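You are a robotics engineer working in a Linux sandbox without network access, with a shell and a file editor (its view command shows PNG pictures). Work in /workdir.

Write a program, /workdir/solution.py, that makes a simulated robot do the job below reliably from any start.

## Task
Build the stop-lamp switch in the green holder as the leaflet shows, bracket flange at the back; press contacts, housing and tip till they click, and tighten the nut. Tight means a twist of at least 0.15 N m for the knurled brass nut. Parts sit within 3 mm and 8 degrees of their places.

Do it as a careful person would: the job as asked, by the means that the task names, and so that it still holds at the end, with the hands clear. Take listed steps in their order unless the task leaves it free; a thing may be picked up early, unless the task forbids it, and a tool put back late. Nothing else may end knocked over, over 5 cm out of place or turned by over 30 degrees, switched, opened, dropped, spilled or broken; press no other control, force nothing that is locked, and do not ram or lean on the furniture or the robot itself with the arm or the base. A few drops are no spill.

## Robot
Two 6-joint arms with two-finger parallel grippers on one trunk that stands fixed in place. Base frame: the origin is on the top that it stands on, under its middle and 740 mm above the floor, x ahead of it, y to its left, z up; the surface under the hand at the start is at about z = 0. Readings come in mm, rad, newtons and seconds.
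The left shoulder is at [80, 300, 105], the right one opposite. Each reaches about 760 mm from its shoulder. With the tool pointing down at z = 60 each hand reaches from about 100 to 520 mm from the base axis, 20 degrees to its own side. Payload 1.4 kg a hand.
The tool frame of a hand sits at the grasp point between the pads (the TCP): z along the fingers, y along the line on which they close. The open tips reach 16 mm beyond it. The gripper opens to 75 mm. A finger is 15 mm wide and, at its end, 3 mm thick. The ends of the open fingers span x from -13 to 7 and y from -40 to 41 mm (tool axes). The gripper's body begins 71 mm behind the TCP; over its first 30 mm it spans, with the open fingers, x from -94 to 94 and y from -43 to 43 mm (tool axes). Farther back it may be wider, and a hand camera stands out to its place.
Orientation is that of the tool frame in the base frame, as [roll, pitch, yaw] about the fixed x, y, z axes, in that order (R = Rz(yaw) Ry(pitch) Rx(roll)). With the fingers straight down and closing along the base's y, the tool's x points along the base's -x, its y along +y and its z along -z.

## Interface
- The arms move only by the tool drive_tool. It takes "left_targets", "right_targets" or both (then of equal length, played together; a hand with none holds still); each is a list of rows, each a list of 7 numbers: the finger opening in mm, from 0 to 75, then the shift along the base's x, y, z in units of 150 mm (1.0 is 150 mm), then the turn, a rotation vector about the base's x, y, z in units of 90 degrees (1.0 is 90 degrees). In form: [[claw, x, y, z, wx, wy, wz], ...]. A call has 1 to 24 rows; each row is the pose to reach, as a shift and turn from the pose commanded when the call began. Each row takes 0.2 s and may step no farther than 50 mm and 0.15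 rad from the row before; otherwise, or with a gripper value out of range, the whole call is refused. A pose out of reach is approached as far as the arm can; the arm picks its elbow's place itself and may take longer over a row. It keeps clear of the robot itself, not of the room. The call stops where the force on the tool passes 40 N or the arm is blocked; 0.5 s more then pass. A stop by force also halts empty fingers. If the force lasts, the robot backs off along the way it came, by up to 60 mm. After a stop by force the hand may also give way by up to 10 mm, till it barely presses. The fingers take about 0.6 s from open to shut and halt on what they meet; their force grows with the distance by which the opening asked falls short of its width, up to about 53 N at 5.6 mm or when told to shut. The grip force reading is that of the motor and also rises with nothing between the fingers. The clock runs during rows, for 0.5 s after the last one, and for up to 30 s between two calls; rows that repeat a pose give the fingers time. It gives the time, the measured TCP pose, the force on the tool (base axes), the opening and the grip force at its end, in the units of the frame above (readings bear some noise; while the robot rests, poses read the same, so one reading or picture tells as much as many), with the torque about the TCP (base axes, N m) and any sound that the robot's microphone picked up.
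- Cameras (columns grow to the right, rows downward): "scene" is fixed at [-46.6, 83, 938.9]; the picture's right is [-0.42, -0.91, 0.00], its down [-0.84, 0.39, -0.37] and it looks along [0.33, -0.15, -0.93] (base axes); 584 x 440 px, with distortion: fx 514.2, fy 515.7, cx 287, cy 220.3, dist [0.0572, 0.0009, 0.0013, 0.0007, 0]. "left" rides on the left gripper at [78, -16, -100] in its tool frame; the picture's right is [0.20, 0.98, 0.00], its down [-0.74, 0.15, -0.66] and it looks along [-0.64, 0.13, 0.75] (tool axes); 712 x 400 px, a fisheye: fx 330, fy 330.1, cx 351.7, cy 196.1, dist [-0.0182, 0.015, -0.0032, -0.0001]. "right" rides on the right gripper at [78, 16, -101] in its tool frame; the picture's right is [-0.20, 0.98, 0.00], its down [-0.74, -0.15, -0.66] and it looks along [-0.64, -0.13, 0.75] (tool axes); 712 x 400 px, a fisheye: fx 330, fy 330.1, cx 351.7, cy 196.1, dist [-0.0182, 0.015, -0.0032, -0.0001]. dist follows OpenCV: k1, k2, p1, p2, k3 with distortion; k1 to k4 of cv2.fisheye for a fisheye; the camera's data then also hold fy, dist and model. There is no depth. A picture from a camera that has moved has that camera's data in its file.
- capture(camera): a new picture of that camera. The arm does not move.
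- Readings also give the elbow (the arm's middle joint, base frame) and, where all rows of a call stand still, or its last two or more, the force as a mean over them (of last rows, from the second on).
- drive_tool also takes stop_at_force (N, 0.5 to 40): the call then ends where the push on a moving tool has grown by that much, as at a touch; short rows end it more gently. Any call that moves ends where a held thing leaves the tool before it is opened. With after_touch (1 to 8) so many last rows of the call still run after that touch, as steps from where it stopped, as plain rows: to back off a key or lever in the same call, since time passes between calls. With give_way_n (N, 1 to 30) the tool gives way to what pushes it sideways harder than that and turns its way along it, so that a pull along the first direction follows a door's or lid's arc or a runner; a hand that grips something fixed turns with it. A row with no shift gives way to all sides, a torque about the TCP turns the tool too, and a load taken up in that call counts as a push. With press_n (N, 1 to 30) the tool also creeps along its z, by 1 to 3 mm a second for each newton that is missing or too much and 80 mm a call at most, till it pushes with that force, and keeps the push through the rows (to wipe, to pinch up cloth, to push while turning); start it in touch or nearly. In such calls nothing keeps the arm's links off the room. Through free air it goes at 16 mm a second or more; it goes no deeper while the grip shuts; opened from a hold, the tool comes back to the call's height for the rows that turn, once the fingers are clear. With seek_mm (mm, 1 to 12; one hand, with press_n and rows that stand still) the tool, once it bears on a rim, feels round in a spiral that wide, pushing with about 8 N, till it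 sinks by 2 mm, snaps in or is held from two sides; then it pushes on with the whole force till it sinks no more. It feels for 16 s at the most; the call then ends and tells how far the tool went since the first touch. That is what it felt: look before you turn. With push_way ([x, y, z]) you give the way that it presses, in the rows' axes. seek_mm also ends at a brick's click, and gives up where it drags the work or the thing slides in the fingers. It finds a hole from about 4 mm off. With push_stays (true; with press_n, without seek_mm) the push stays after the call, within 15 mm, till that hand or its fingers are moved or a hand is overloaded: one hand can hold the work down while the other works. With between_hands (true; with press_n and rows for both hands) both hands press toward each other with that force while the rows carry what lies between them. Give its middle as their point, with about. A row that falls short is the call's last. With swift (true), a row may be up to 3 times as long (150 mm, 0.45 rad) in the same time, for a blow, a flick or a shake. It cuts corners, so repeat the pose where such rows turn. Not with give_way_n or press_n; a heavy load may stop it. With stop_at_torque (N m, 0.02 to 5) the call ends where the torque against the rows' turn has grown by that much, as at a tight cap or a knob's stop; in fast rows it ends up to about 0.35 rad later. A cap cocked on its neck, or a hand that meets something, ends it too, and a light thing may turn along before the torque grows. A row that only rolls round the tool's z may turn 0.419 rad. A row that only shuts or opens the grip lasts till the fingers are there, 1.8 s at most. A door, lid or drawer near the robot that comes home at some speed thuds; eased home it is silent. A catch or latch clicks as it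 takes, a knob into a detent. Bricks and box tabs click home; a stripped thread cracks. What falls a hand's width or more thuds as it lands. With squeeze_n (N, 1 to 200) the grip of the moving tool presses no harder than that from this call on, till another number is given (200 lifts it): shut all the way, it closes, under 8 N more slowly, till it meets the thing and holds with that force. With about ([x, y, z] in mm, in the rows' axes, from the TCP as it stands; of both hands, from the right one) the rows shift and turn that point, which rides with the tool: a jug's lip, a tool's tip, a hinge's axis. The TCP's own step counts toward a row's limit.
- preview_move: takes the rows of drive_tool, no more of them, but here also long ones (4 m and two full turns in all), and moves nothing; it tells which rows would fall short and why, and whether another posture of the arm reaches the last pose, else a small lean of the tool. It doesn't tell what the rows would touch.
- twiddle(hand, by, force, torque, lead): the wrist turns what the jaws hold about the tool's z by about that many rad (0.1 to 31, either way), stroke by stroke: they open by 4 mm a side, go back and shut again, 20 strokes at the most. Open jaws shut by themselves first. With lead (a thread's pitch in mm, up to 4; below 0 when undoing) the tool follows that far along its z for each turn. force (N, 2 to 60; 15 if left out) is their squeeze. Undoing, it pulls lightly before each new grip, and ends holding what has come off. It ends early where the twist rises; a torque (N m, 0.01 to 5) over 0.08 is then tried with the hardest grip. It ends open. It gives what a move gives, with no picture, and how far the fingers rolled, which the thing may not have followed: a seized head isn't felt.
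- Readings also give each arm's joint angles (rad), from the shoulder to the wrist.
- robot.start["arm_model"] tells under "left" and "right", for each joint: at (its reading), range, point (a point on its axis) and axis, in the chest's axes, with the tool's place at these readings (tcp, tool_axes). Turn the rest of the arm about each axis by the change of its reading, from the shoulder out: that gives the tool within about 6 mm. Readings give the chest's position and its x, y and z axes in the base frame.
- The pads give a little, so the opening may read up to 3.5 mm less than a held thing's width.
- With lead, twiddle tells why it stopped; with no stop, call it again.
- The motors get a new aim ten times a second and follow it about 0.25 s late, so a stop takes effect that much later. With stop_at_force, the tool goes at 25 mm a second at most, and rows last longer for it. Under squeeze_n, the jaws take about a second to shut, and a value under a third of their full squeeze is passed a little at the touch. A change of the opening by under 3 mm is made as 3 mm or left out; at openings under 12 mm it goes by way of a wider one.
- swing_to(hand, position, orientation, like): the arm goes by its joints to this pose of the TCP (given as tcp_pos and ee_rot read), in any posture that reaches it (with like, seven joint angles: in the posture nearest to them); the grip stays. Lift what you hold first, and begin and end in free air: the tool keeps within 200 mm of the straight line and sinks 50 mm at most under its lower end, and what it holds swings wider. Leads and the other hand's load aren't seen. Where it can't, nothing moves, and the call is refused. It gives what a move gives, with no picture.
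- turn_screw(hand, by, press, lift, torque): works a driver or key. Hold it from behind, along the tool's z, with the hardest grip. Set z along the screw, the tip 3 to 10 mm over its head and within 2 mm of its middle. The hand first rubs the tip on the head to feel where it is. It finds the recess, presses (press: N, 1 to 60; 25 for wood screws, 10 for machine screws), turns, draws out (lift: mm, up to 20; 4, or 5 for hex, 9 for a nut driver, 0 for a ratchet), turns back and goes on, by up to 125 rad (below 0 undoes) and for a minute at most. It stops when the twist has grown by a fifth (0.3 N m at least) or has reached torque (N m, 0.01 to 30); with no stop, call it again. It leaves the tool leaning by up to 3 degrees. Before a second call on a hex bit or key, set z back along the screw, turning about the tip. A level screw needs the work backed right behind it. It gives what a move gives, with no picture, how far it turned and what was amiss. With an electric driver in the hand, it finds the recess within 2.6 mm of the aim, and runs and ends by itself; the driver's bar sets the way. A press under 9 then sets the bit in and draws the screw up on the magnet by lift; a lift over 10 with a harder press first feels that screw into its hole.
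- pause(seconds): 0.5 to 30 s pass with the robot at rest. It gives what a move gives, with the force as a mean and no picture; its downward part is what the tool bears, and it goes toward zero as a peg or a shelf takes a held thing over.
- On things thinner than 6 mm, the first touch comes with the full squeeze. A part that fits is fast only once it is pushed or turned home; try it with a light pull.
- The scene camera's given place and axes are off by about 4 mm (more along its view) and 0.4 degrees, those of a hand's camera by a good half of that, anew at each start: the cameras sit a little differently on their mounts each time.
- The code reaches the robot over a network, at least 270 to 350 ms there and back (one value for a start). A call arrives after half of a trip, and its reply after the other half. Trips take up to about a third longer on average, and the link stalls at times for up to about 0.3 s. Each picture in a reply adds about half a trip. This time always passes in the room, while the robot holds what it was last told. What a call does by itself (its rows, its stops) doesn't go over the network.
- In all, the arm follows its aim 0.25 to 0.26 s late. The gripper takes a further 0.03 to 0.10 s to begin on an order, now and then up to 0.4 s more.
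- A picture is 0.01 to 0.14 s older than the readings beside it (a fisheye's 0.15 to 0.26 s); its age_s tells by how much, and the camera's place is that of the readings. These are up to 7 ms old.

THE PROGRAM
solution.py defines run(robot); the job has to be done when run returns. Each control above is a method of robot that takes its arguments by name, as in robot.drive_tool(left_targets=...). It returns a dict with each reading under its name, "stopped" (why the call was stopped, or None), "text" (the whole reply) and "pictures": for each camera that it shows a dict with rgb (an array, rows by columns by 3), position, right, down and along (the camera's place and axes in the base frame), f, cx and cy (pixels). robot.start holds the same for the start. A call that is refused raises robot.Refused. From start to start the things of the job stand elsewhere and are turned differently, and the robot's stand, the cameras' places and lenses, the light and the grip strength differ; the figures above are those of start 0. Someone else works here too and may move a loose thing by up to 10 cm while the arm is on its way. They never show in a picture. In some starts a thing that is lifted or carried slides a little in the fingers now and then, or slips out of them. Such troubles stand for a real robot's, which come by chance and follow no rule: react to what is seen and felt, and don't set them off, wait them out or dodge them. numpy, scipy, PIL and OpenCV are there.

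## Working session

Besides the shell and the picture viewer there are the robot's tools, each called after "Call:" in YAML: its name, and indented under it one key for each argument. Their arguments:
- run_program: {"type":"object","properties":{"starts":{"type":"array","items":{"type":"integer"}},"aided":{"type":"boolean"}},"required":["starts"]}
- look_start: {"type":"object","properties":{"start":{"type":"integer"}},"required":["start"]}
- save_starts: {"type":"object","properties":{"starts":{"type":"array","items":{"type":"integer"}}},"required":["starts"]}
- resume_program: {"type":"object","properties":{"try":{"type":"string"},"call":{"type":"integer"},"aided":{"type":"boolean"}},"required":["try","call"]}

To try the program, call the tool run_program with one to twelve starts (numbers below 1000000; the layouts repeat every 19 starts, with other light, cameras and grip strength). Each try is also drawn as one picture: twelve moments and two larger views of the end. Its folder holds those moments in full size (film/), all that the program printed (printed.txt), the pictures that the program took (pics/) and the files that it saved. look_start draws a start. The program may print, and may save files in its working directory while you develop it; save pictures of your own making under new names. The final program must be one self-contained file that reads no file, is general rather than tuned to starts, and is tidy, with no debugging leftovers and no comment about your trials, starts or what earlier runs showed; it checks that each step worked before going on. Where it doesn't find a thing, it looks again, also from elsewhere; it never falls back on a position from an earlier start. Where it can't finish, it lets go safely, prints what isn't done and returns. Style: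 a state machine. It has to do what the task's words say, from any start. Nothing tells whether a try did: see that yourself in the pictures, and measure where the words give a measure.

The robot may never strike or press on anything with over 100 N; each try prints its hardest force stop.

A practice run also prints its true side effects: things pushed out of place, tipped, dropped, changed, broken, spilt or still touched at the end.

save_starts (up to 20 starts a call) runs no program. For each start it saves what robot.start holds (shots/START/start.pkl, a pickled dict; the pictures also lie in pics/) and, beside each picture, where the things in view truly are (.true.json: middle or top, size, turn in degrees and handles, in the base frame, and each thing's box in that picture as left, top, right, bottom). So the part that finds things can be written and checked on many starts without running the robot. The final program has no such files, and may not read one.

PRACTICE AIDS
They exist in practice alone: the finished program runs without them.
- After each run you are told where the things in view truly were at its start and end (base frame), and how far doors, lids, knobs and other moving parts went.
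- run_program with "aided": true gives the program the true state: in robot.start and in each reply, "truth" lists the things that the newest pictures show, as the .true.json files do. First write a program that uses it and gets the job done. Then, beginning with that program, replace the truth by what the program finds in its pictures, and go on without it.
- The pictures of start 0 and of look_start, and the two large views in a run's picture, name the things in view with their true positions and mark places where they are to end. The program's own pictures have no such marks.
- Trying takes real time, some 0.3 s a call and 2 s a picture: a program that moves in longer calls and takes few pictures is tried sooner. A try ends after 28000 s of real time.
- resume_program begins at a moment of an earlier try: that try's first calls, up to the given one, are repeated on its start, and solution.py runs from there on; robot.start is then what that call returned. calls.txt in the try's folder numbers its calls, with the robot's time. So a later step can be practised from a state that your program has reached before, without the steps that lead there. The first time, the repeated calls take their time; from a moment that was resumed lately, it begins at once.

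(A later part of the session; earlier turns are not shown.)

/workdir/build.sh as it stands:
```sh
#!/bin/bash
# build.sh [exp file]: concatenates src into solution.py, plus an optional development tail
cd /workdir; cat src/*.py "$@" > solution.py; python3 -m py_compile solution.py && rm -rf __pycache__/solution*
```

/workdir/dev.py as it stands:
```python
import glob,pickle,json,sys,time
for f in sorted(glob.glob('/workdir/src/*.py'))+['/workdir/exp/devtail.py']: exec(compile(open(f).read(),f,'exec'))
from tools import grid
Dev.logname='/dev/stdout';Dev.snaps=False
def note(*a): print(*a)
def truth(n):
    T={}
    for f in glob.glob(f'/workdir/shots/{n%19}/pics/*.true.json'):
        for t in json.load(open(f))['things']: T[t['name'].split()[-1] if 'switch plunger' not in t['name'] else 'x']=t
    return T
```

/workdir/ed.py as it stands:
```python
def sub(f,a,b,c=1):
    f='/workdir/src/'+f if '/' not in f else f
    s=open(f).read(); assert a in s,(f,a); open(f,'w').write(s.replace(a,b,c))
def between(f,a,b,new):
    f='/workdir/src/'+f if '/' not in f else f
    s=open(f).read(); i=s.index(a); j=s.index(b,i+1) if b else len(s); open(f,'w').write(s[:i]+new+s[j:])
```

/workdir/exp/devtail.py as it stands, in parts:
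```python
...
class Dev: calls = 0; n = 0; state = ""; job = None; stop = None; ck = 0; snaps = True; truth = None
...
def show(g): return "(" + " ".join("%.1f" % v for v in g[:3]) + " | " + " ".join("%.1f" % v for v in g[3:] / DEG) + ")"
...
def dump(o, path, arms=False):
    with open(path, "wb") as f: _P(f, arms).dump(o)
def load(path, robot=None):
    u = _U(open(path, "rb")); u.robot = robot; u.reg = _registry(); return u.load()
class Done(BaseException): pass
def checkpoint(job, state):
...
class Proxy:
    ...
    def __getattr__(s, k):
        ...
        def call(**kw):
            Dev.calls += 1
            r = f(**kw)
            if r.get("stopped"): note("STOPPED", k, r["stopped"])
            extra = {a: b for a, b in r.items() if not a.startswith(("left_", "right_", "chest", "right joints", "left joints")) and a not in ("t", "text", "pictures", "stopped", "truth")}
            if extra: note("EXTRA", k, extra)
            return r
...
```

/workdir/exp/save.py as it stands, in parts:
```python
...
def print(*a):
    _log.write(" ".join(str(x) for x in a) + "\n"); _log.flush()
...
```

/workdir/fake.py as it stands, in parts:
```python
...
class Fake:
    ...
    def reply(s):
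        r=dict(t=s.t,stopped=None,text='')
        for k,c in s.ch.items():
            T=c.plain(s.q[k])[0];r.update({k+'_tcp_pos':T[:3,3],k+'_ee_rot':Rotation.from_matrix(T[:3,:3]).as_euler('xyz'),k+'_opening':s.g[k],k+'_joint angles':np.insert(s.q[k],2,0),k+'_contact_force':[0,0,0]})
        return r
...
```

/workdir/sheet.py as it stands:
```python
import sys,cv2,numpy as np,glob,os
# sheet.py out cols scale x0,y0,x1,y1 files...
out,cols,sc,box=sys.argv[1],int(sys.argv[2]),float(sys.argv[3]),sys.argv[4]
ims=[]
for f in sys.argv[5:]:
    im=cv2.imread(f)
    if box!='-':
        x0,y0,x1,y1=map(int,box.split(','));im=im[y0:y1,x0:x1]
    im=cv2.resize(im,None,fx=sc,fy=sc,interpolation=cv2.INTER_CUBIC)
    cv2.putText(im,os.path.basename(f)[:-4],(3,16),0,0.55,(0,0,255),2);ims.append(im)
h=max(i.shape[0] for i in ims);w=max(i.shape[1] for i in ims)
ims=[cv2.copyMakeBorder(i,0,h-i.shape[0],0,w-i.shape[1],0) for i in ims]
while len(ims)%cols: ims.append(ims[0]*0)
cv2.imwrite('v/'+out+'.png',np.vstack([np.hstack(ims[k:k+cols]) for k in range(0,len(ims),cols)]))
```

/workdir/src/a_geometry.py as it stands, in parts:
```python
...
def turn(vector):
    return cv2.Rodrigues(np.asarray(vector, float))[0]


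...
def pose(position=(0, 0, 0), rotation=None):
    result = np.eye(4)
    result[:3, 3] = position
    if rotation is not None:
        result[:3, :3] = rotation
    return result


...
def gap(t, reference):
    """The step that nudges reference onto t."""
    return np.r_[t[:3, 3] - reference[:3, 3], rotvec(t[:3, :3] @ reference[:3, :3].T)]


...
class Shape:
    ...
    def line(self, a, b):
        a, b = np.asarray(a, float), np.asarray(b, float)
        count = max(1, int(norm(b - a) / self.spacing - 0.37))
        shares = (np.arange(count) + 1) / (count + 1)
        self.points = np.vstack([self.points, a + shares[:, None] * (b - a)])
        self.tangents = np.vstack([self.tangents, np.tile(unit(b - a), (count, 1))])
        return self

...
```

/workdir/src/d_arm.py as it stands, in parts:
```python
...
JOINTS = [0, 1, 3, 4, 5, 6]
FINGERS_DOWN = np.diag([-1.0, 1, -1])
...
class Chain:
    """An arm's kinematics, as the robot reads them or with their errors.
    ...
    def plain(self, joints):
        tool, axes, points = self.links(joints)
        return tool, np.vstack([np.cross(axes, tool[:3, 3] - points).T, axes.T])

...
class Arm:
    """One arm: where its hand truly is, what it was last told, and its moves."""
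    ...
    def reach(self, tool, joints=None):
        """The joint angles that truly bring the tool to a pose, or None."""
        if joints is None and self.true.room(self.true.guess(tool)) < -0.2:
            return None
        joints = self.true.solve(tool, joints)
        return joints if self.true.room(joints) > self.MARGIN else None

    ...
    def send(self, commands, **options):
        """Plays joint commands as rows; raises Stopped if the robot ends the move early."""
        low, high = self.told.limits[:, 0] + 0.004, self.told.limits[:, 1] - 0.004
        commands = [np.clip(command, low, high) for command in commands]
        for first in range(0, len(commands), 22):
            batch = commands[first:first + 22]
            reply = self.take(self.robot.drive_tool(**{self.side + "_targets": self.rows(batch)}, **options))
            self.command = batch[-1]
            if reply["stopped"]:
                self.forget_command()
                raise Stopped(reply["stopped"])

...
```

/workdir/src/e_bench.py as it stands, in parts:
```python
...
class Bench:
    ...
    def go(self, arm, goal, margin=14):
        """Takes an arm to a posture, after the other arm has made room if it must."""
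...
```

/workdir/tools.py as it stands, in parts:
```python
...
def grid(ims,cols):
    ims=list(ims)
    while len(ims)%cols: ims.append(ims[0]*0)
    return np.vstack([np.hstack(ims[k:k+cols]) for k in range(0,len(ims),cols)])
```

```bash
cd /workdir; grep -v "locate\|fixture" runs/007_start0/log.txt | cut -c1-200 | awk 'NR<=4 || NR>30' | head -120; ls runs/007_start0/snap | grep jpg | tr '\n' ' '
```

```text
[0] == set_up base t=0 cpu=1
[2] EXTRA capture {'taken': ''}
[2] right mount 0.74 [ 77.01  19.39 -96.24]
[4] EXTRA capture {'taken': ''}
[33] EXTRA capture {'taken': ''}
[36] EXTRA capture {'taken': ''}
[36] register right 1 0.82 638 (6.5 -5.8 1.0 | -1.3 0.5 2.2)
[38] EXTRA capture {'taken': ''}
[38] register right 1 0.95 636 (1.6 0.4 -0.1 | 0.1 0.6 0.5)
[40] EXTRA capture {'taken': ''}
[40] register right 1 0.91 587 (1.2 -1.2 -0.6 | 0.0 0.1 -0.3)
[42] EXTRA capture {'taken': ''}
[42] register right 1 0.91 662 (-0.2 0.0 0.1 | -0.4 -0.3 -0.1)
[44] EXTRA capture {'taken': ''}
[44] register right 1 0.91 662 (0.2 -0.6 -1.1 | -0.4 -0.3 -0.3)
[46] EXTRA capture {'taken': ''}
[46] register right 1 0.89 597 (-0.2 0.9 -0.3 | -0.1 -0.2 0.0)
[48] EXTRA capture {'taken': ''}
[48] register right 1 0.87 629 (0.8 -0.1 0.2 | 0.1 0.2 0.1)
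[50] EXTRA capture {'taken': ''}
[50] register right 1 0.91 605 (0.4 -1.1 0.6 | -0.2 -0.0 0.2)
[52] EXTRA capture {'taken': ''}
[54] EXTRA capture {'taken': ''}
[56] EXTRA capture {'taken': ''}
[58] EXTRA capture {'taken': ''}
[58] register right 2 0.91 654 (0.9 1.1 0.5 | 0.4 -0.1 0.0)
[60] EXTRA capture {'taken': ''}
[60] register right 1 0.91 615 (0.9 0.3 0.3 | 0.1 -0.2 -0.1)
[62] EXTRA capture {'taken': ''}
[64] EXTRA capture {'taken': ''}
[64] register right 1 0.94 535 (-0.4 0.1 -0.3 | -0.3 -0.2 0.0)
[66] EXTRA capture {'taken': ''}
[66] register right 1 0.88 349 (-0.0 0.2 -0.0 | -0.1 -0.1 -0.0)
[68] EXTRA capture {'taken': ''}
[68] register right 1 0.89 568 (0.3 -0.3 0.7 | -0.0 0.0 -0.1)
[68] == survey base t=120 cpu=10
[68] == next_part base t=120 cpu=43
[68] == find base t=120 cpu=43
[68] == plan base t=120 cpu=43
[68] plan 1.4 {right <7.4 122.0 -0.1 t0 y42> c0.0 lean0 close42 w28.1 open37.1 drop0.0 tip[ 0.  -0.8 11. ]} {right <0.0 0.0 11.0 t0 y-180> c1.0 lean0 close-180 w28.1 open33.1 drop1.5 tip[ 0.  -0.8 11.
[68] == take base t=120 cpu=43
[70] EXTRA capture {'taken': ''}
[70] register right 1 0.84 556 (0.6 0.2 -0.5 | -0.4 -0.3 -0.2)
[70] sight 0.88 (0.1 1.0 0.0 | -0.3 -0.2 -0.3)
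[76] take 22.012943945600693 (-1.2 -0.4 -1.7 | -0.2 0.3 0.1)
[77] EXTRA capture {'taken': ''}
[77] register right 1 0.92 516 (0.8 -0.2 0.4 | 0.0 0.3 0.2)
[77] sight 0.81 (0.1 0.3 -0.0 | -0.0 0.3 0.1)
[83] take 0 (0.6 0.7 0.1 | -0.0 -0.1 0.1)
[84] EXTRA capture {'taken': ''}
[84] register right 1 0.96 401 (0.4 0.5 -0.2 | -0.2 -0.0 0.0)
[84] sight 0.74 (-0.2 0.0 0.0 | -0.6 1.1 -0.4)
[90] take 0 (-1.2 -0.1 -0.7 | 0.1 0.2 0.2)
[91] shut 27.5 28.1 25.9
[93] EXTRA capture {'taken': ''}
[93] weigh 1 0.47 239 (-0.6 0.5 -2.0 | 0.3 -4.2 0.5) 27.5
[93] == carry base t=197 cpu=44
[93] carry {right <-200.1 28.0 -0.0 t0 y180> c0.0 lean4 close-180 w28.1 open33.1 drop0.0 tip[-0.3 -2.3  8.8]}
[93] == put_down base t=197 cpu=46
[96] EXTRA capture {'taken': ''}
[96] weigh 1 0.49 238 (-0.6 -0.0 0.0 | -0.0 -1.0 -0.4) 27.5
[102] move (0.9 1.2 1.4 | 0.2 -0.2 0.0) [-0.3  1.5  0.2] 
[103] move (0.3 0.5 -0.3 | 0.2 0.1 -0.1) [-0.6 -3.8  0.5] 
[104] move (-0.8 0.1 -1.6 | 0.0 -0.3 0.1) [-0.4  0.3  4. ] 
[106] == find base t=228 cpu=46
[106] == plan base t=228 cpu=46
[106] plan 1.4 {right <-200.1 28.0 -0.0 t0 y180> c0.0 lean0 close180 w28.1 open37.1 drop0.0 tip[ 0.  -0.8 11. ]} {right <0.0 0.0 11.0 t0 y-180> c1.0 lean0 close-180 w28.1 open33.1 drop1.5 tip[ 0.  -0.
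[106] == take base t=228 cpu=46
[108] EXTRA capture {'taken': ''}
[108] register right 1 0.82 859 (-0.3 0.3 2.0 | -0.4 0.4 -0.0)
[108] sight 0.81 (-1.0 1.5 0.0 | 1.7 0.3 -1.2)
[112] take 22.0 (-0.1 0.1 -0.1 | 0.3 0.0 -0.1)
[113] EXTRA capture {'taken': ''}
[113] register right 1 0.8 835 (0.2 0.5 0.6 | -0.3 0.1 -0.1)
[113] sight 0.75 (0.0 0.8 0.0 | 0.2 0.2 0.0)
[114] take 0 (0.1 -0.1 0.3 | 0.1 -0.2 -0.1)
[115] EXTRA capture {'taken': ''}
[115] register right 2 0.79 690 (0.2 -0.4 -0.1 | 0.2 -0.0 0.1)
[115] sight 0.62 (0.7 -0.1 -0.0 | -0.1 -0.8 -0.3)
[121] take 0 (0.3 0.3 -0.3 | -0.1 0.1 -0.2)
[122] shut 27.8 28.1 21.5
[124] EXTRA capture {'taken': ''}
[124] weigh 1 0.52 237 (0.3 -0.6 -0.8 | -0.7 0.4 -0.2) 27.8
[124] == carry base t=259 cpu=47
[124] carry {right <-200.1 28.0 -0.0 t0 y180> c0.0 lean1 close180 w28.1 open33.1 drop0.0 tip[-0.1  0.1  9.9]}
[124] == put_down base t=259 cpu=49
[126] EXTRA capture {'taken': ''}
[126] weigh 1 0.63 240 (1.5 -0.2 -1.5 | -0.1 1.5 -0.1) 27.8
[132] move (0.0 0.6 0.3 | 0.1 -0.1 -0.2) [-0.1  0.5  0.1] 
[133] move (1.0 -0.9 -0.5 | -0.2 0.2 -0.1) [ 1.  -0.7  1.2] 
[134] move (-0.4 -0.2 -0.0 | -0.1 -0.0 0.2) [ 0.1 -1.5  0.8] 
[135] move (0.7 0.4 -0.4 | 0.0 -0.1 0.0) [-0.4 -0.4  1.9] 
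[136] move (0.1 0.9 -1.3 | 0.2 -0.1 0.1) [-1.  -2.1  8.4] 
[138] == find base t=286 cpu=49
[138] == plan base t=286 cpu=49
[138] plan 1.4 {right <-200.1 28.0 -0.0 t0 y180> c0.0 lean0 close180 w28.1 open37.1 drop0.0 tip[ 0.  -0.8 11. ]} {right <0.0 0.0 11.0 t0 y-180> c1.0 lean0 close-180 w28.1 open33.1 drop1.5 tip[ 0.  -0.
[138] == take base t=286 cpu=49
[140] EXTRA capture {'taken': ''}
[140] register right 1 0.81 868 (0.3 0.2 2.1 | -0.2 0.4 -0.2)
[140] sight 0.82 (-0.7 0.1 0.0 | 1.7 0.2 -0.1)
[146] take 22.0 (-0.5 -1.4 -0.9 | -0.2 0.5 -0.1)
[147] EXTRA capture {'taken': ''}
[147] register right 1 0.8 852 (-0.2 0.5 0.5 | -0.2 0.2 0.1)
[147] sight 0.73 (-0.2 1.0 0.0 | 0.5 0.3 -0.1)
[153] take 0 (-0.1 0.1 0.5 | 0.0 0.1 0.1)
[154] EXTRA capture {'taken': ''}
[154] register right 2 0.79 694 (0.4 -0.2 0.3 | 0.0 0.1 0.2)
[154] sight 0.59 (0.5 0.3 0.0 | 0.1 -0.2 0.1)
[160] take 0 (1.4 0.3 0.5 | 0.0 -0.3 0.3)
[161] shut 27.8 28.1 21.6
[163] EXTRA capture {'taken': ''}
[163] weigh 1 0.58 237 (-0.5 0.4 0.2 | -0.1 -0.1 0.5) 27.8
[163] == carry base t=330 cpu=50
[163] carry {right <-200.1 28.0 -0.0 t0 y180> c0.0 lean0 close-180 w28.1 open33.1 drop0.0 tip[ 1.   0.4 10.1]}
[163] == put_down base t=330 cpu=51
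[165] EXTRA capture {'taken': ''}
[165] weigh 1 0.59 238 (0.7 0.3 -0.7 | -0.1 0.6 0.2) 27.8
[171] move (0.4 1.1 0.6 | 0.1 -0.0 -0.0) [-0.5  0.3  1.4] 
[172] move (0.0 0.5 0.0 | 0.2 -0.0 -0.1) [ 0.  -3.5  0.7] 
[173] move (-0.5 -1.0 0.0 | -0.2 0.3 -0.2) [1.3 1.1 0.4] 
0070_base_take.jpg 0077_base_take.jpg 0084_base_take.jpg 0093_base_take.jpg 0096_base_put_down.jpg 0108_base_take.jpg 0113_base_take.jpg 0115_base_take.jpg 0124_base_take.jpg 0126_base_put_down.jpg 0140_base_take.jpg 0147_base_take.jpg 0154_base_take.jpg 0163_base_take.jpg 0165_base_put_down.jpg 0180_base_take.jpg 0187_base_take.jpg 0194_base_take.jpg 0203_base_take.jpg 0205_base_put_down.jpg 0219_base_take.jpg 0226_base_take.jpg 0231_base_take.jpg 0240_base_take.jpg 0242_base_put_down.jpg 0252_base_take.jpg 0259_base_take.jpg 0266_base_take.jpg 0275_base_take.jpg 0277_base_put_down.jpg 0291_base_take.jpg 0297_base_take.jpg 0304_base_take.jpg 0313_base_take.jpg 0315_base_align.jpg 0322_base_align.jpg 0329_base_insert.jpg 0342_base_check.jpg 0344_rightcontact_take.jpg 0351_rightcontact_take.jpg 0358_rightcontact_take.jpg 0367_rightcontact_take.jpg 
```

```bash
cd /workdir && grep -v "EXTRA" runs/007_start0/log.txt | cut -c1-160 | awk -F'[][]' '$2>=311'; cd runs/007_start0/snap; python3 ../../../sheet.py a 6 0.8 - 0084*.jpg 0093*.jpg 0344*.jpg 0351*.jpg 0358*.jpg 0367*.jpg 2>/dev/null; cd /workdir;  python3 sheet.py a 6 0.8 - runs/007_start0/snap/{0084,0093,0344,0351,0358,0367}*.jpg; python3 sheet.py b 3 0.8 - runs/007_start0/snap/{0315,0329,0342}*.jpg
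```

```text
[311] shut 27.5 28.1 26.5
[313] weigh 1 0.41 238 (-1.1 -0.6 2.3 | -0.0 -1.8 -1.1) 27.5
[313] == carry base t=602 cpu=61
[313] carry {right <0.0 0.0 11.0 t0 y-180> c0.2 lean2 close179 w28.1 open33.1 drop1.0 tip[ 0.2 -0.2 12.9]}
[313] == align base t=602 cpu=61
[315] register right 1 0.95 460 (0.5 0.1 -0.9 | 0.1 0.0 -0.1)
[315] weigh 1 0.61 240 (1.8 0.2 -1.7 | -0.6 0.7 1.2) 27.5
[321] move (0.2 1.4 1.2 | 0.1 -0.1 0.1) [2.5 2.7 0.3] 
[322] register right 1 0.91 426 (0.6 -0.1 -0.1 | -0.1 0.2 -0.1)
[322] weigh 1 0.69 241 (0.9 -0.1 -1.0 | 0.1 0.8 0.5) 27.5
[328] move (-2.4 -1.2 -2.0 | -0.3 0.2 0.2) [ 1.7  1.9 -0.6] 
[328] == insert base t=635 cpu=65
[329] register right 1 0.94 415 (-0.4 0.4 0.3 | -0.1 -0.2 0.2)
[329] weigh 1 0.69 243 (0.6 -0.1 -0.6 | 0.3 0.6 0.2) 27.5
[334] move (-0.2 -0.2 0.4 | 0.1 0.1 -0.1) [ 3.5  3.2 -0.4] 
[335] move (0.1 0.0 -0.2 | 0.0 0.1 -0.0) [1.7 2.3 0. ] 
[336] move (-0.6 -0.1 -0.0 | -0.2 0.1 0.1) [0.1 0.2 1.6] 
[337] move (0.3 -0.0 0.2 | 0.1 0.0 -0.1) [-0.9 -0.1  1.7] 
[338] move (0.2 0.7 -0.3 | 0.0 -0.2 0.1) [1.6 3.  6.3] 
[339] move (0.4 0.4 -1.9 | 0.2 -0.1 -0.1) [-2.2 -0.4  4.9] 
[339] sunk to (-0.4 -0.4 6.9 | -0.2 0.1 0.1)
[339] == release base t=651 cpu=66
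[341] == check base t=655 cpu=66
[342] register right 1 0.93 498 (-0.4 -0.3 -0.6 | 0.1 0.1 0.0)
[342] check 0.4 230 (0.4 -0.4 -0.7 | -2.3 0.9 0.9) <0.4 -0.4 10.3 t3 y1>
[342] == next_part rightcontact t=655 cpu=66
[342] == find rightcontact t=655 cpu=66
[342] == plan rightcontact t=655 cpu=66
[342] plan 0.01 {right <-55.0 138.7 5.9 t0 y180> c0.0 lean0 close180 w9.6 open18.6 drop0.0 tip[ 0.  -0.8 20. ]} {right <0.6 -9.3 13.1 t0 y-179> c0.0 lean0 close
[342] == take rightcontact t=655 cpu=66
[344] register right 1 0.85 343 (-0.9 0.4 -1.2 | -0.2 -0.0 0.2)
[344] sight 0.78 (0.2 1.1 0.0 | -0.0 -0.2 -1.3)
[350] take 13.014473527464904 (1.1 0.4 2.2 | -0.0 -0.7 0.4)
[351] register right 2 0.82 335 (0.6 1.5 0.1 | -0.2 0.1 -0.0)
[351] sight 0.8 (-0.0 0.9 -0.0 | 0.1 0.2 1.0)
[357] take 0 (-0.4 0.2 1.3 | -0.3 0.2 -0.3)
[358] register right 1 0.79 270 (0.9 -0.1 -0.3 | -0.3 0.1 -0.1)
[358] sight 0.81 (0.1 0.1 0.0 | 0.0 0.1 0.2)
[364] take 0 (0.3 0.1 0.6 | -0.2 -0.1 -0.1)
[365] shut 8.4 9.6 52.3
[367] weigh 1 0.21 73 (0.5 0.0 0.0 | -0.0 1.6 0.0) 8.4
[367] == recover rightcontact t=700 cpu=67
[367] == finish rightcontact t=700 cpu=67
```

View /workdir/v/a.png

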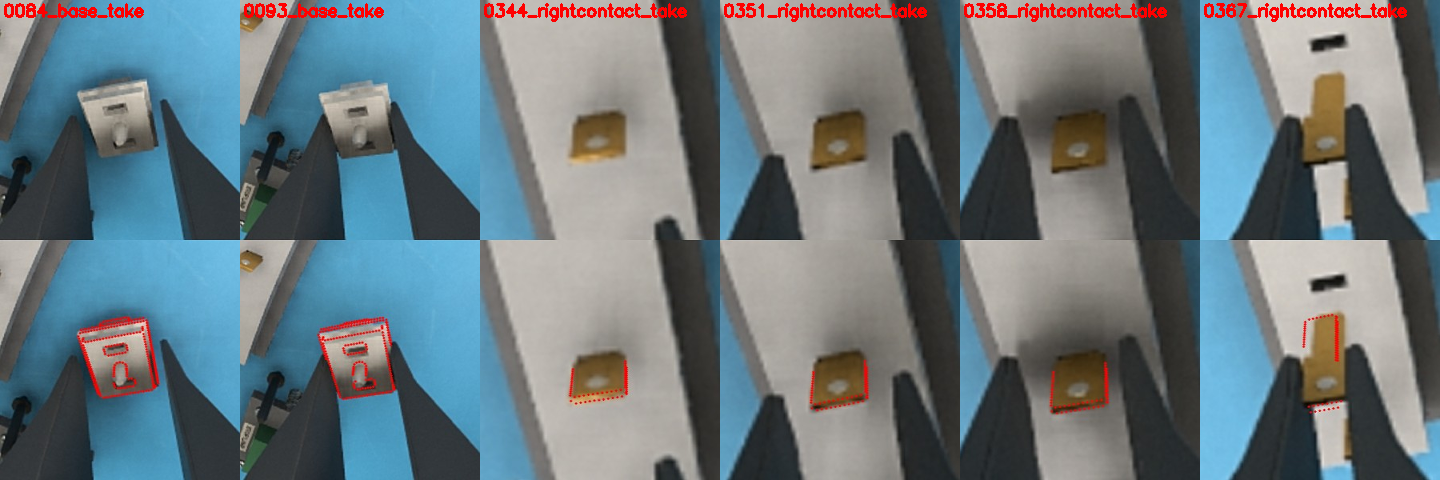

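View /workdir/v/b.png

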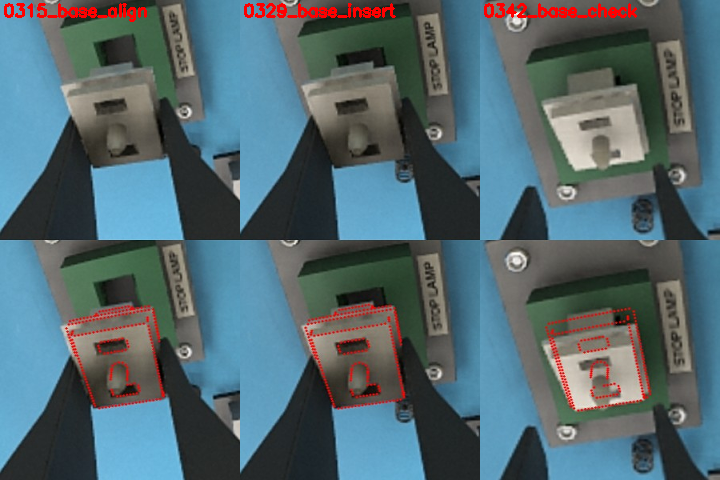

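```bash
cd /workdir && sed -i 's/if a not in/if a not in/; s/("t", "text", "pictures", "stopped", "truth")/("t", "text", "pictures", "stopped", "truth", "taken")/' exp/devtail.py && python3 - <<'EOF'
from ed import *
sub('d_arm.py','''            self.command = batch[-1]
''','''            trace(self, batch)  # dev
            self.command = batch[-1]
''')
sub('exp/devtail.py','class Done(','''def trace(arm, batch):
    with open("trace.pkl", "ab") as f: pickle.dump(dict(call=Dev.calls, side=arm.side, state=Dev.state, before=arm.command, batch=np.array(batch), read=arm.read, way=arm.way, reply={k: v for k, v in arm.reply.items() if k != "pictures"}), f)
class Done(''')
sub('dev.py','def note(*a): print(*a)','''def note(*a): print(*a)
def trace(*a): pass
def traces(path):
    f=open(path,'rb');L=[]
    while True:
        try: L.append(pickle.load(f))
        except EOFError: return L''')
EOF
cat > exp/cfg.py <<'EOF'
resume = "/workdir/runs/007_start0/ck/0068_base_find.pkl"
def hook(job):
    b = job.bench; a = b.right
    T = b.holder @ pose([0, 0, 70], FINGERS_DOWN @ turn(Z * 1.0)); q = a.reach(T)
    b.go(a, q)
    for tag, step, n in (("s1", 1.5e-3, 16), ("s1", -1.5e-3, 22), ("s4", 4e-3, 9), ("s4", -4e-3, 9)):
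        Dev.state = tag
        for k in range(n): a.send([a.command + step] * 2)
    Dev.state = "creep"
    for k in range(2): a.send([a.command] * 8)
    rng = np.random.default_rng(1)
    Dev.state = "slow"
    for k in range(16):
        c = a.command; d = q + rng.uniform(-1, 1, 6) * 0.018 - c
        a.send([c + d * (i + 1) / 6 for i in range(6)] + [c + d])
    Dev.state = "fast"
    for k in range(16):
        d = q + rng.uniform(-1, 1, 6) * 0.018
        a.send([d, d])
    raise Done()
EOF
./build.sh exp/devtail.py; sed -n '66,72p' runs/007_start0/calls.txt
```

```text
66 118.0 s capture
67 120.3 s drive_tool
68 120.7 s capture
69 154.1 s drive_tool
70 154.5 s capture
71 157.6 s drive_tool
72 159.7 s drive_toolTraceback (most recent call last):
  File "<stdin>", line 9, in <module>
  File "/workdir/ed.py", line 3, in sub
    s=open(f).read(); assert a in s,(f,a); open(f,'w').write(s.replace(a,b,c))
      ~~~~^^^
FileNotFoundError: [Errno 2] No such file or directory: '/workdir/src/dev.py'
```

```bash
cd /workdir && cat >> dev.py <<'EOF'
def trace(*a): pass
def traces(path):
    f=open(path,'rb');L=[]
    while True:
        try: L.append(pickle.load(f))
        except EOFError: return L
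EOF
./build.sh exp/devtail.py; grep -c "trace(" solution.py
```

```text
2
```

Call:
resume_program:
  try: "007_start0"
  call: 68

```text
start 0: the program ran to its end; ended at 259 s after 91 calls; force stops 0; side effects: none; picture: runs/008_start0/film.png
truly, at the start (base frame, mm): white terminal base middle [326.0, 42.0, 14.0], turned -48.0 degrees; steel spring middle [312.0, -24.0, 7.0], turned 172.0 degrees; yellow slider middle [349.0, -142.0, 8.0], turned -131.0 degrees; black plunger middle [297.0, -14.0, 20.0], turned -107.0 degrees; pedal bracket middle [216.0, -108.0, 2.0], turned 18.0 degrees; steel washer middle [265.0, -223.0, 6.0], turned -98.0 degrees; blue switch housing middle [300.0, -320.0, 26.0], turned 179.0 degrees; knurled brass nut middle [157.0, -307.0, 5.0], turned -72.0 degrees; red rubber tip middle [428.0, -273.0, 6.0], turned 157.0 degrees; fifth switch plunger middle [405.0, 286.0, 31.0], slid to 0.0 (shut 0.0, open 8.0); white door switch middle [402.0, 287.0, 8.0], turned -20.0 degrees; sixth switch plunger middle [406.0, 225.0, 31.0], slid to 0.0 (shut 0.0, open 8.0); third switch plunger middle [325.0, 286.0, 31.0], slid to 0.0 (shut 0.0, open 8.0); white door switch middle [402.0, 224.0, 8.0], turned 7.0 degrees; white door switch middle [322.0, 287.0, 8.0], turned -20.0 degrees; fourth switch plunger middle [326.0, 224.0, 31.0], slid to 0.0 (shut 0.0, open 8.0)
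truly, at the end (base frame, mm): white terminal base middle [326.0, 42.0, 14.0], turned -48.0 degrees; steel spring middle [312.0, -24.0, 7.0], turned 172.0 degrees; yellow slider middle [349.0, -142.0, 8.0], turned -131.0 degrees; black plunger middle [297.0, -14.0, 20.0], turned -107.0 degrees; pedal bracket middle [216.0, -108.0, 2.0], turned 18.0 degrees; steel washer middle [265.0, -223.0, 6.0], turned -98.0 degrees; blue switch housing middle [300.0, -320.0, 26.0], turned 179.0 degrees; knurled brass nut middle [157.0, -307.0, 5.0], turned -72.0 degrees; first switch plunger middle [246.0, 289.0, 31.0], slid to 0.0 (shut 0.0, open 8.0); white door switch middle [242.0, 289.0, 8.0], turned 13.0 degrees; third switch plunger middle [325.0, 286.0, 31.0], slid to 0.0 (shut 0.0, open 8.0); white door switch middle [322.0, 287.0, 8.0], turned -20.0 degrees; second switch plunger middle [246.0, 224.0, 31.0], slid to 0.0 (shut 0.0, open 8.0); white door switch middle [242.0, 224.0, 8.0], turned 1.0 degrees; fourth switch plunger middle [326.0, 224.0, 31.0], slid to 0.0 (shut 0.0, open 8.0); white door switch middle [322.0, 224.0, 8.0], turned -4.0 degrees
truly, parts that move: fifth switch plunger slides from 0 (shut) to 8 (open) mm: 0 at the start, 0 to 0 on the way, 0 at the end; sixth switch plunger slides from 0 (shut) to 8 (open) mm: 0 at the start, 0 to 0 on the way, 0 at the end; third switch plunger slides from 0 (shut) to 8 (open) mm: 0 at the start, 0 to 0 on the way, 0 at the end; fourth switch plunger slides from 0 (shut) to 8 (open) mm: 0 at the start, 0 to 0 on the way, 0 at the end; first switch plunger slides from 0 (shut) to 8 (open) mm: 0 at the start, 0 to 0 on the way, 0 at the end; second switch plunger slides from 0 (shut) to 8 (open) mm: 0 at the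 start, 0 to 0 on the way, 0 at the end
```

```bash
cd /workdir && cat > t3.py <<'EOF'
from dev import *
import matplotlib; matplotlib.use('Agg'); import matplotlib.pyplot as plt
L=traces(sys.argv[1])[1:]
C=np.array([l['batch'][-1] for l in L]);R=np.array([l['read'] for l in L]);A=np.array([np.array(l['reply']['right_joint angles'])[JOINTS] for l in L])
S=2*R-A;c0=C[0]
fig,ax=plt.subplots(6,1,figsize=(13,13))
for j in range(6):
    ax[j].plot((C-c0)[:,j]*1e3,'k.-',lw=.5);ax[j].plot((A-c0)[:,j]*1e3,'r.-',lw=.5);ax[j].plot((S-c0)[:,j]*1e3,'b.',lw=.5);ax[j].grid()
plt.tight_layout();plt.savefig('v/a.png',dpi=90)
EOF
python3 t3.py runs/008_start0/trace.pkl
```

```text
Traceback (most recent call last):
  File "/workdir/t3.py", line 2, in <module>
    import matplotlib; matplotlib.use('Agg'); import matplotlib.pyplot as plt
    ^^^^^^^^^^^^^^^^^
ModuleNotFoundError: No module named 'matplotlib'
```

View /workdir/v/a.png

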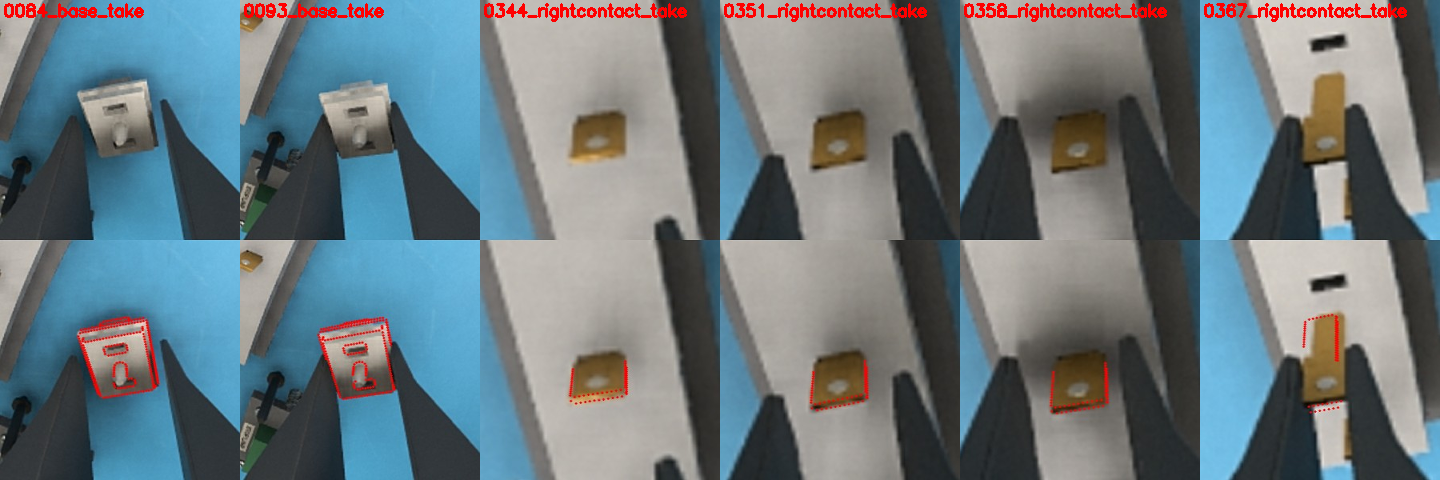

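```bash
cd /workdir && cat >> dev.py <<'EOF'
def plot(series,w=1200,h=190,step=5):
    im=np.full((h,w,3),255,np.uint8);lo=min(np.min(s) for s,_ in series);hi=max(np.max(s) for s,_ in series)
    Y=lambda v:h-6-(v-lo)/(hi-lo+1e-9)*(h-12)
    for g in np.arange(np.ceil(lo/step)*step,hi,step): cv2.line(im,(0,int(Y(g))),(w,int(Y(g))),(200,200,200) if g else (120,120,120),1)
    for s,c in series:
        P=np.int32(np.c_[np.linspace(6,w-6,len(s)),Y(np.array(s))]*8);cv2.polylines(im,[P],False,c,1,cv2.LINE_AA,3)
        for p in P: cv2.circle(im,tuple(map(int,p)),14,c,-1,cv2.LINE_AA,3)
    im[-1]=0;return im
EOF
cat > t3.py <<'EOF'
from dev import *
L=traces(sys.argv[1])[1:]
C=np.array([l['batch'][-1] for l in L]);R=np.array([l['read'] for l in L]);A=np.array([np.array(l['reply']['right_joint angles'])[JOINTS] for l in L])
S=2*R-A;c0=C[0]
cv2.imwrite('v/a.png',np.vstack([plot([((C-c0)[:,j]*1e3,(0,0,0)),((A-c0)[:,j]*1e3,(0,0,255)),((S-c0)[:,j]*1e3,(255,0,0))]) for j in range(6)]))
EOF
python3 t3.py runs/008_start0/trace.pkl
```

```text
(no output)
```

View /workdir/v/a.png

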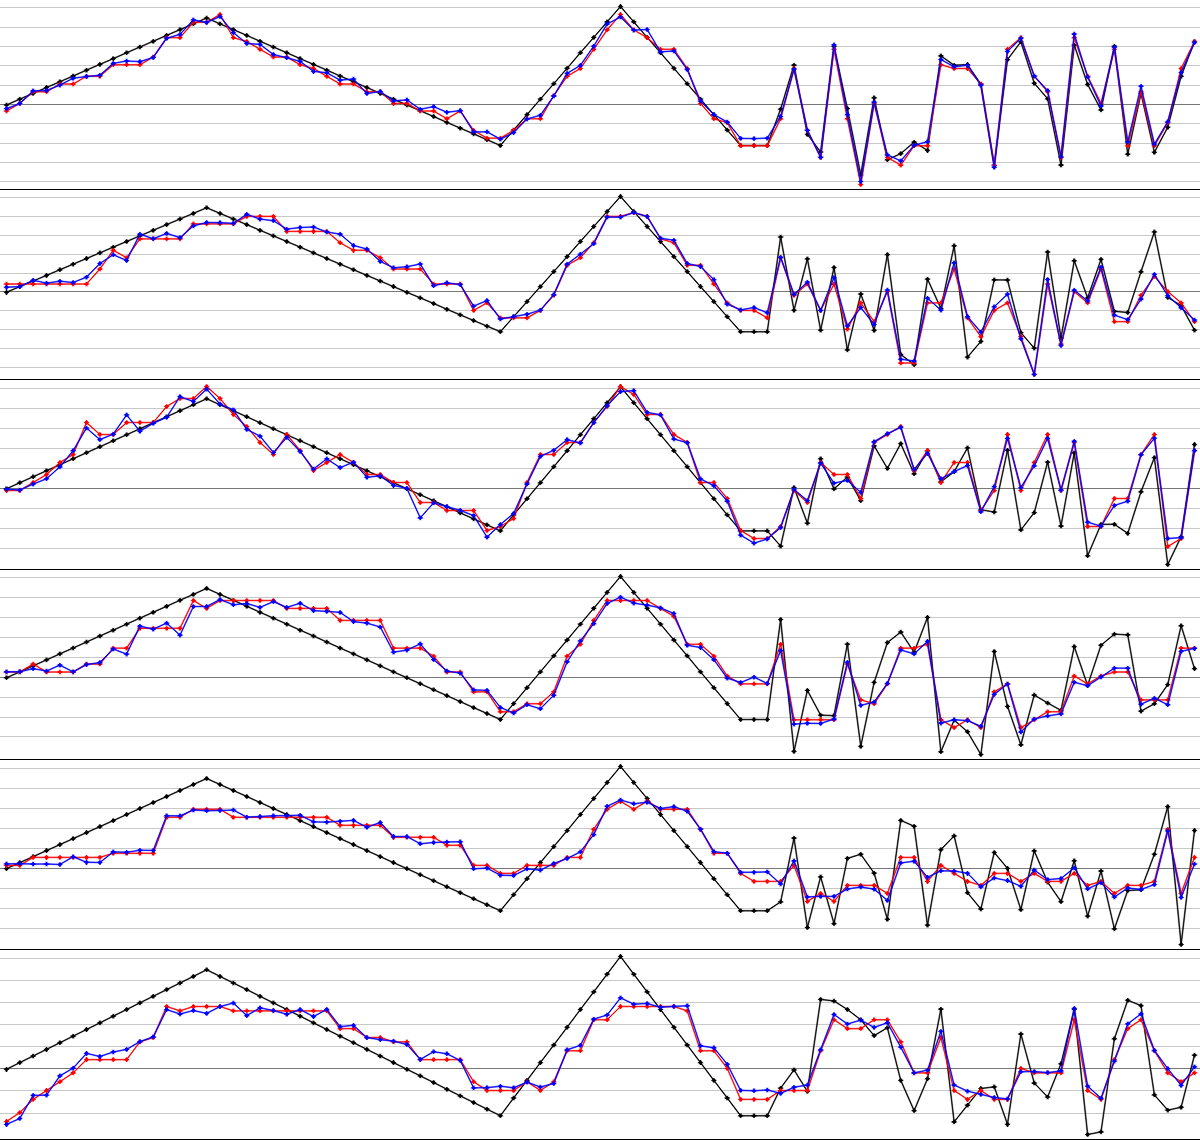

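```bash
cd /workdir && cat > t3.py <<'EOF'
from dev import *
L=traces('runs/008_start0/trace.pkl')
st=pickle.load(open('shots/0/start.pkl','rb'));ch=Chain(st,'right')
C=np.array([l['batch'][-1] for l in L]);R=np.array([l['read'] for l in L]);A=np.array([np.array(l['reply']['right_joint angles'])[JOINTS] for l in L])
S=2*R-A
print('diff sd',(A-S).std(0)*1e3,(A-S).mean(0)*1e3)
for i in list(range(1,40)):
    l=L[i];print(i,l['state'],'%.2f'%(l['reply']['t']-L[i-1]['reply']['t']),((R[i]-R[i-1])*1e3).round(1),show(gap(ch.plain(R[i])[0],ch.plain(C[i])[0])),l['reply']['right_contact_force'])
print(L[5]['reply']['text'])
EOF
python3 t3.py
```

```text
diff sd [0.71 0.83 1.06 0.88 1.   0.97] [-0.44 -0.34  0.29  0.23  0.13 -0.41]
1 s1 1.20 [ 1.9  1.1  0.6 -2.1  1.1  6.4] (-0.4 -0.9 -0.6 | -0.1 0.1 0.6) [-1.8, -0.6, -1.6]
2 s1 1.30 [ 1.7  0.1 -0.1  0.   0.   1.7] (0.2 -0.2 0.4 | 0.1 -0.1 0.6) [-0.3, -0.3, 0.6]
3 s1 1.30 [3.1 0.8 1.7 1.4 1.  4.1] (-0.1 0.3 0.5 | 0.1 -0.1 0.6) [-2.0, -1.3, 0.0]
4 s1 1.30 [ 0.  -0.4  1.7 -1.3  0.   1. ] (0.6 0.5 1.2 | 0.3 -0.2 0.5) [1.4, 0.4, 0.8]
5 s1 1.20 [ 1.7  0.2  3.   0.7 -0.1  3.2] (0.3 0.7 1.3 | 0.4 -0.2 0.4) [-0.2, 0.0, 0.9]
6 s1 1.30 [ 0.9 -0.2  3.  -0.8  1.   1.9] (0.6 0.8 1.4 | 0.5 -0.3 0.4) [0.2, 0.1, 0.5]
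7 s1 1.30 [ 1.2  0.7  6.8  1.9 -0.7  3.2] (-0.9 0.1 0.5 | 0.5 -0.0 0.3) [-2.2, -2.2, -0.2]
8 s1 1.20 [ 0.2  3.8 -3.   0.3 -0.  -0.4] (0.5 0.8 0.9 | 0.7 -0.1 0.3) [-0.8, -0.1, -0.5]
9 s1 1.30 [3.  3.7 0.7 3.7 1.8 0.5] (-0.2 0.9 0.4 | 0.5 0.0 0.4) [-2.3, -2.4, -0.6]
10 s1 1.30 [ 0.3 -1.8  3.9 -0.6 -0.   0.3] (-0.2 0.8 0.9 | 0.7 -0.1 0.4) [1.1, 0.3, 1.7]
11 s1 1.40 [-0.1  6.  -2.   6.   0.2  2.9] (-0.1 0.5 0.4 | 0.6 0.3 0.2) [-2.7, -2.4, -1.3]
12 s1 1.20 [ 1.5 -0.6  1.  -0.4 -0.   1. ] (0.4 1.1 1.3 | 0.8 0.1 0.3) [1.9, 0.2, 0.4]
13 s1 1.30 [5.  0.7 2.8 0.7 8.8 6.6] (0.3 1.0 0.9 | 0.5 -0.2 0.2) [-1.5, -1.1, 0.5]
14 s1 1.20 [ 0.5 -0.6  3.6 -1.5 -0.  -1. ] (0.5 1.0 1.0 | 0.6 -0.2 0.3) [0.4, 0.0, 1.7]
15 s1 1.30 [ 3.9  3.6 -0.6  7.1  1.7  0.9] (-0.7 1.1 0.9 | 0.4 0.0 0.4) [-2.6, -2.7, -0.4]
16 s1 1.30 [-0.3  0.4  3.  -1.  -0.1 -0.3] (-0.4 0.9 0.9 | 0.6 -0.0 0.4) [0.5, -0.5, 1.2]
17 s1 1.30 [ 1.8 -0.  -3.4  1.9  0.   0.8] (-1.2 1.4 0.9 | 0.4 0.1 0.5) [-3.1, -2.2, -0.4]
18 s1 1.20 [-5.1 -0.1 -2.7 -0.7 -0.9 -0.1] (-0.2 0.5 0.7 | 0.4 0.1 0.2) [-2.0, -1.3, -0.9]
19 s1 1.30 [-1.9  2.2 -3.9  0.2 -0.9 -1.4] (0.1 0.4 0.1 | 0.2 0.2 0.2) [-3.0, -1.6, -0.9]
20 s1 1.20 [-1.1 -0.7 -2.8 -0.5  0.1  0.9] (0.4 0.4 0.1 | 0.1 0.2 0.1) [-0.5, -0.8, -0.3]
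21 s1 1.30 [-2.3 -0.2 -3.5  0.7  0.1 -0.3] (0.8 0.0 0.2 | 0.0 0.2 -0.0) [-2.0, -0.8, -0.7]
22 s1 1.30 [-0.4 -3.1  4.4 -1.7  0.  -0.4] (-0.7 -0.8 -0.8 | -0.2 0.3 -0.0) [2.9, 3.0, 0.1]
23 s1 1.20 [-1.5  0.2 -3.7  0.5  0.   0.5] (-0.3 -0.9 -0.9 | -0.3 0.4 -0.1) [-0.8, 0.9, -1.1]
24 s1 1.40 [-1.8  0.1 -4.7 -0.9 -0.8 -0.8] (0.4 -0.7 -0.6 | -0.3 0.3 -0.2) [1.5, 1.3, 0.1]
25 s1 1.30 [-1.2 -0.7  2.3 -0.1 -0.   0.8] (-0.7 -1.5 -1.9 | -0.6 0.5 -0.3) [1.0, 1.3, -1.3]
26 s1 1.30 [-2.  -1.8 -0.1 -1.6 -0.9 -3.9] (-0.9 -2.0 -2.2 | -0.6 0.6 -0.2) [1.1, 1.4, -0.9]
27 s1 1.20 [ 0.1 -2.5 -0.3 -1.2  0.1  0.1] (-1.4 -2.0 -2.2 | -0.7 0.5 -0.2) [0.9, 0.5, -1.1]
28 s1 1.30 [-2.9 -0.5 -3.4 -0.2 -0.9 -2.4] (-0.9 -2.3 -2.1 | -0.8 0.5 -0.2) [1.5, 2.2, -0.1]
29 s1 1.30 [ 0.3 -2.6  0.2 -0.5  0.6 -0.2] (-1.6 -2.5 -2.3 | -0.9 0.5 -0.2) [0.6, 2.1, 0.1]
30 s1 1.30 [-2.7 -2.4 -2.2 -6.7 -3.2 -0.7] (-0.2 -1.7 -1.8 | -0.6 0.3 -0.3) [1.4, 0.7, 0.2]
31 s1 1.20 [ 0.1  0.1 -0.4  0.2 -0.  -0.4] (-1.1 -1.9 -2.7 | -0.8 0.5 -0.3) [0.0, 0.7, -1.2]
32 s1 1.30 [-2.2  0.4 -6.2  0.8 -0.9 -3.7] (-0.3 -1.8 -2.1 | -0.8 0.4 -0.2) [-0.4, 1.3, -1.1]
33 s1 1.30 [ 0.3 -4.9  1.9 -3.   0.2  0.9] (-0.9 -1.8 -2.0 | -0.9 0.3 -0.2) [0.3, -0.1, -1.0]
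34 s1 1.20 [-1.7  0.4 -1.5 -3.4 -0.9 -0.2] (-0.4 -1.7 -2.6 | -0.9 0.3 -0.3) [1.5, 1.2, -0.1]
35 s1 1.30 [ 1.2 -0.3 -0.5 -0.3  0.  -0.8] (-1.4 -1.5 -3.4 | -1.1 0.4 -0.2) [0.1, 0.6, -1.6]
36 s1 1.30 [-5.3 -6.4 -0.7 -4.6 -5.9 -5.6] (-0.6 -1.6 -1.8 | -0.7 0.2 -0.2) [2.0, 1.6, 0.1]
37 s1 1.40 [-1.   1.7 -5.2 -0.1  0.1 -1. ] (0.0 -1.4 -2.0 | -0.8 0.2 -0.2) [-0.9, -0.2, -1.8]
38 s1 1.40 [-0.9 -4.5  2.1 -4.7 -1.9  0.1] (-0.2 -1.2 -1.9 | -0.7 0.1 -0.3) [2.6, 1.7, -0.1]
39 s4 1.20 [ 1.9  0.3  2.4 -0.7 -0.  -0.2] (1.1 -0.4 -0.1 | -0.2 -0.3 -0.1) [1.5, 0.5, 1.4]
t: 131.0
left_tcp_pos: [251.3, 368.1, 124.8]
left_ee_rot: [-3.096, -0.019, -2.801]
left_contact_force: [-0.2, -0.2, 0.2]
left_wrist_torque: [-0.01, -0.02, -0.02]
left_opening: 14.2
left_gripper_force: 0.1
left_joint angles: [-0.372, -0.077, 0.0, 1.904, 1.335, 1.527, -0.031]
left_elbow: [60.0, 300.1, 368.0]
right_tcp_pos: [315.3, -77.3, 68.9]
right_ee_rot: [3.131, -0.014, 2.11]
right_contact_force: [-0.2, 0.0, 0.9]
right_wrist_torque: [0.01, 0.02, 0.03]
right_opening: 13.9
right_gripper_force: 0.1
right_joint angles: [0.581, 0.246, 0.0, 1.775, 1.108, 1.559, 1.611]
right_elbow: [131.0, -254.2, 361.0]
right joints allow a turn about the tool's z of: [0.349, -3.84]
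chest position: [-0.1, -0.1, 104.9]
chest axes: [[1.0, 0.0, 0.0], [0.0, 1.0, 0.0], [0.0, 0.0, 1.0]]
```

```bash
cd /workdir && cat > t3.py <<'EOF'
from dev import *
L=traces('runs/008_start0/trace.pkl')
st=pickle.load(open('shots/0/start.pkl','rb'));ch=Chain(st,'right')
C=np.array([l['batch'][-1] for l in L]);R=np.array([l['read'] for l in L])
tau=np.array([ch.plain(l['read'])[1].T@np.r_[l['reply']['right_contact_force'],np.array(l['reply']['right_wrist_torque'])*1e3] for l in L])/1e3
for j in range(6):
    x=(C-R)[:,j];k=np.polyfit(tau[:,j],x,1);print(j,'K',1/k[0],'res',np.std(x-np.polyval(k,tau[:,j]))*1e3,'tau sd',tau[:,j].std(), 'corr',np.corrcoef(x,tau[:,j])[0,1])
K=Arm.JOINT_STIFFNESS/1e3
E=R-tau/K-C
cv2.imwrite('v/a.png',np.vstack([plot([(E[:,j]*1e3,(0,0,0)),(-tau[:,j]/K[j]*1e3,(0,0,255))]) for j in range(6)]))
EOF
python3 t3.py
```

```text
0 K -1249.3112175018032 res 1.8533236636946087 tau sd 0.19076971738623405 corr -0.08211422505470659
1 K -165.56217801075772 res 4.4553364225003875 tau sd 0.3079680402131315 corr -0.3852762254456288
2 K -2682.950217954797 res 3.5263857001214944 tau sd 0.6726122212314184 corr -0.07091328531080893
3 K 436.1826486973728 res 5.851464907673396 tau sd 0.48663000956664154 corr 0.18728896570075054
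4 K -65.38369662435423 res 6.58620994469409 tau sd 0.09630533629429147 corr -0.2182467520208405
5 K -44.25893894240223 res 5.998107300558872 tau sd 0.09761435497964557 corr -0.3451127977106235
```

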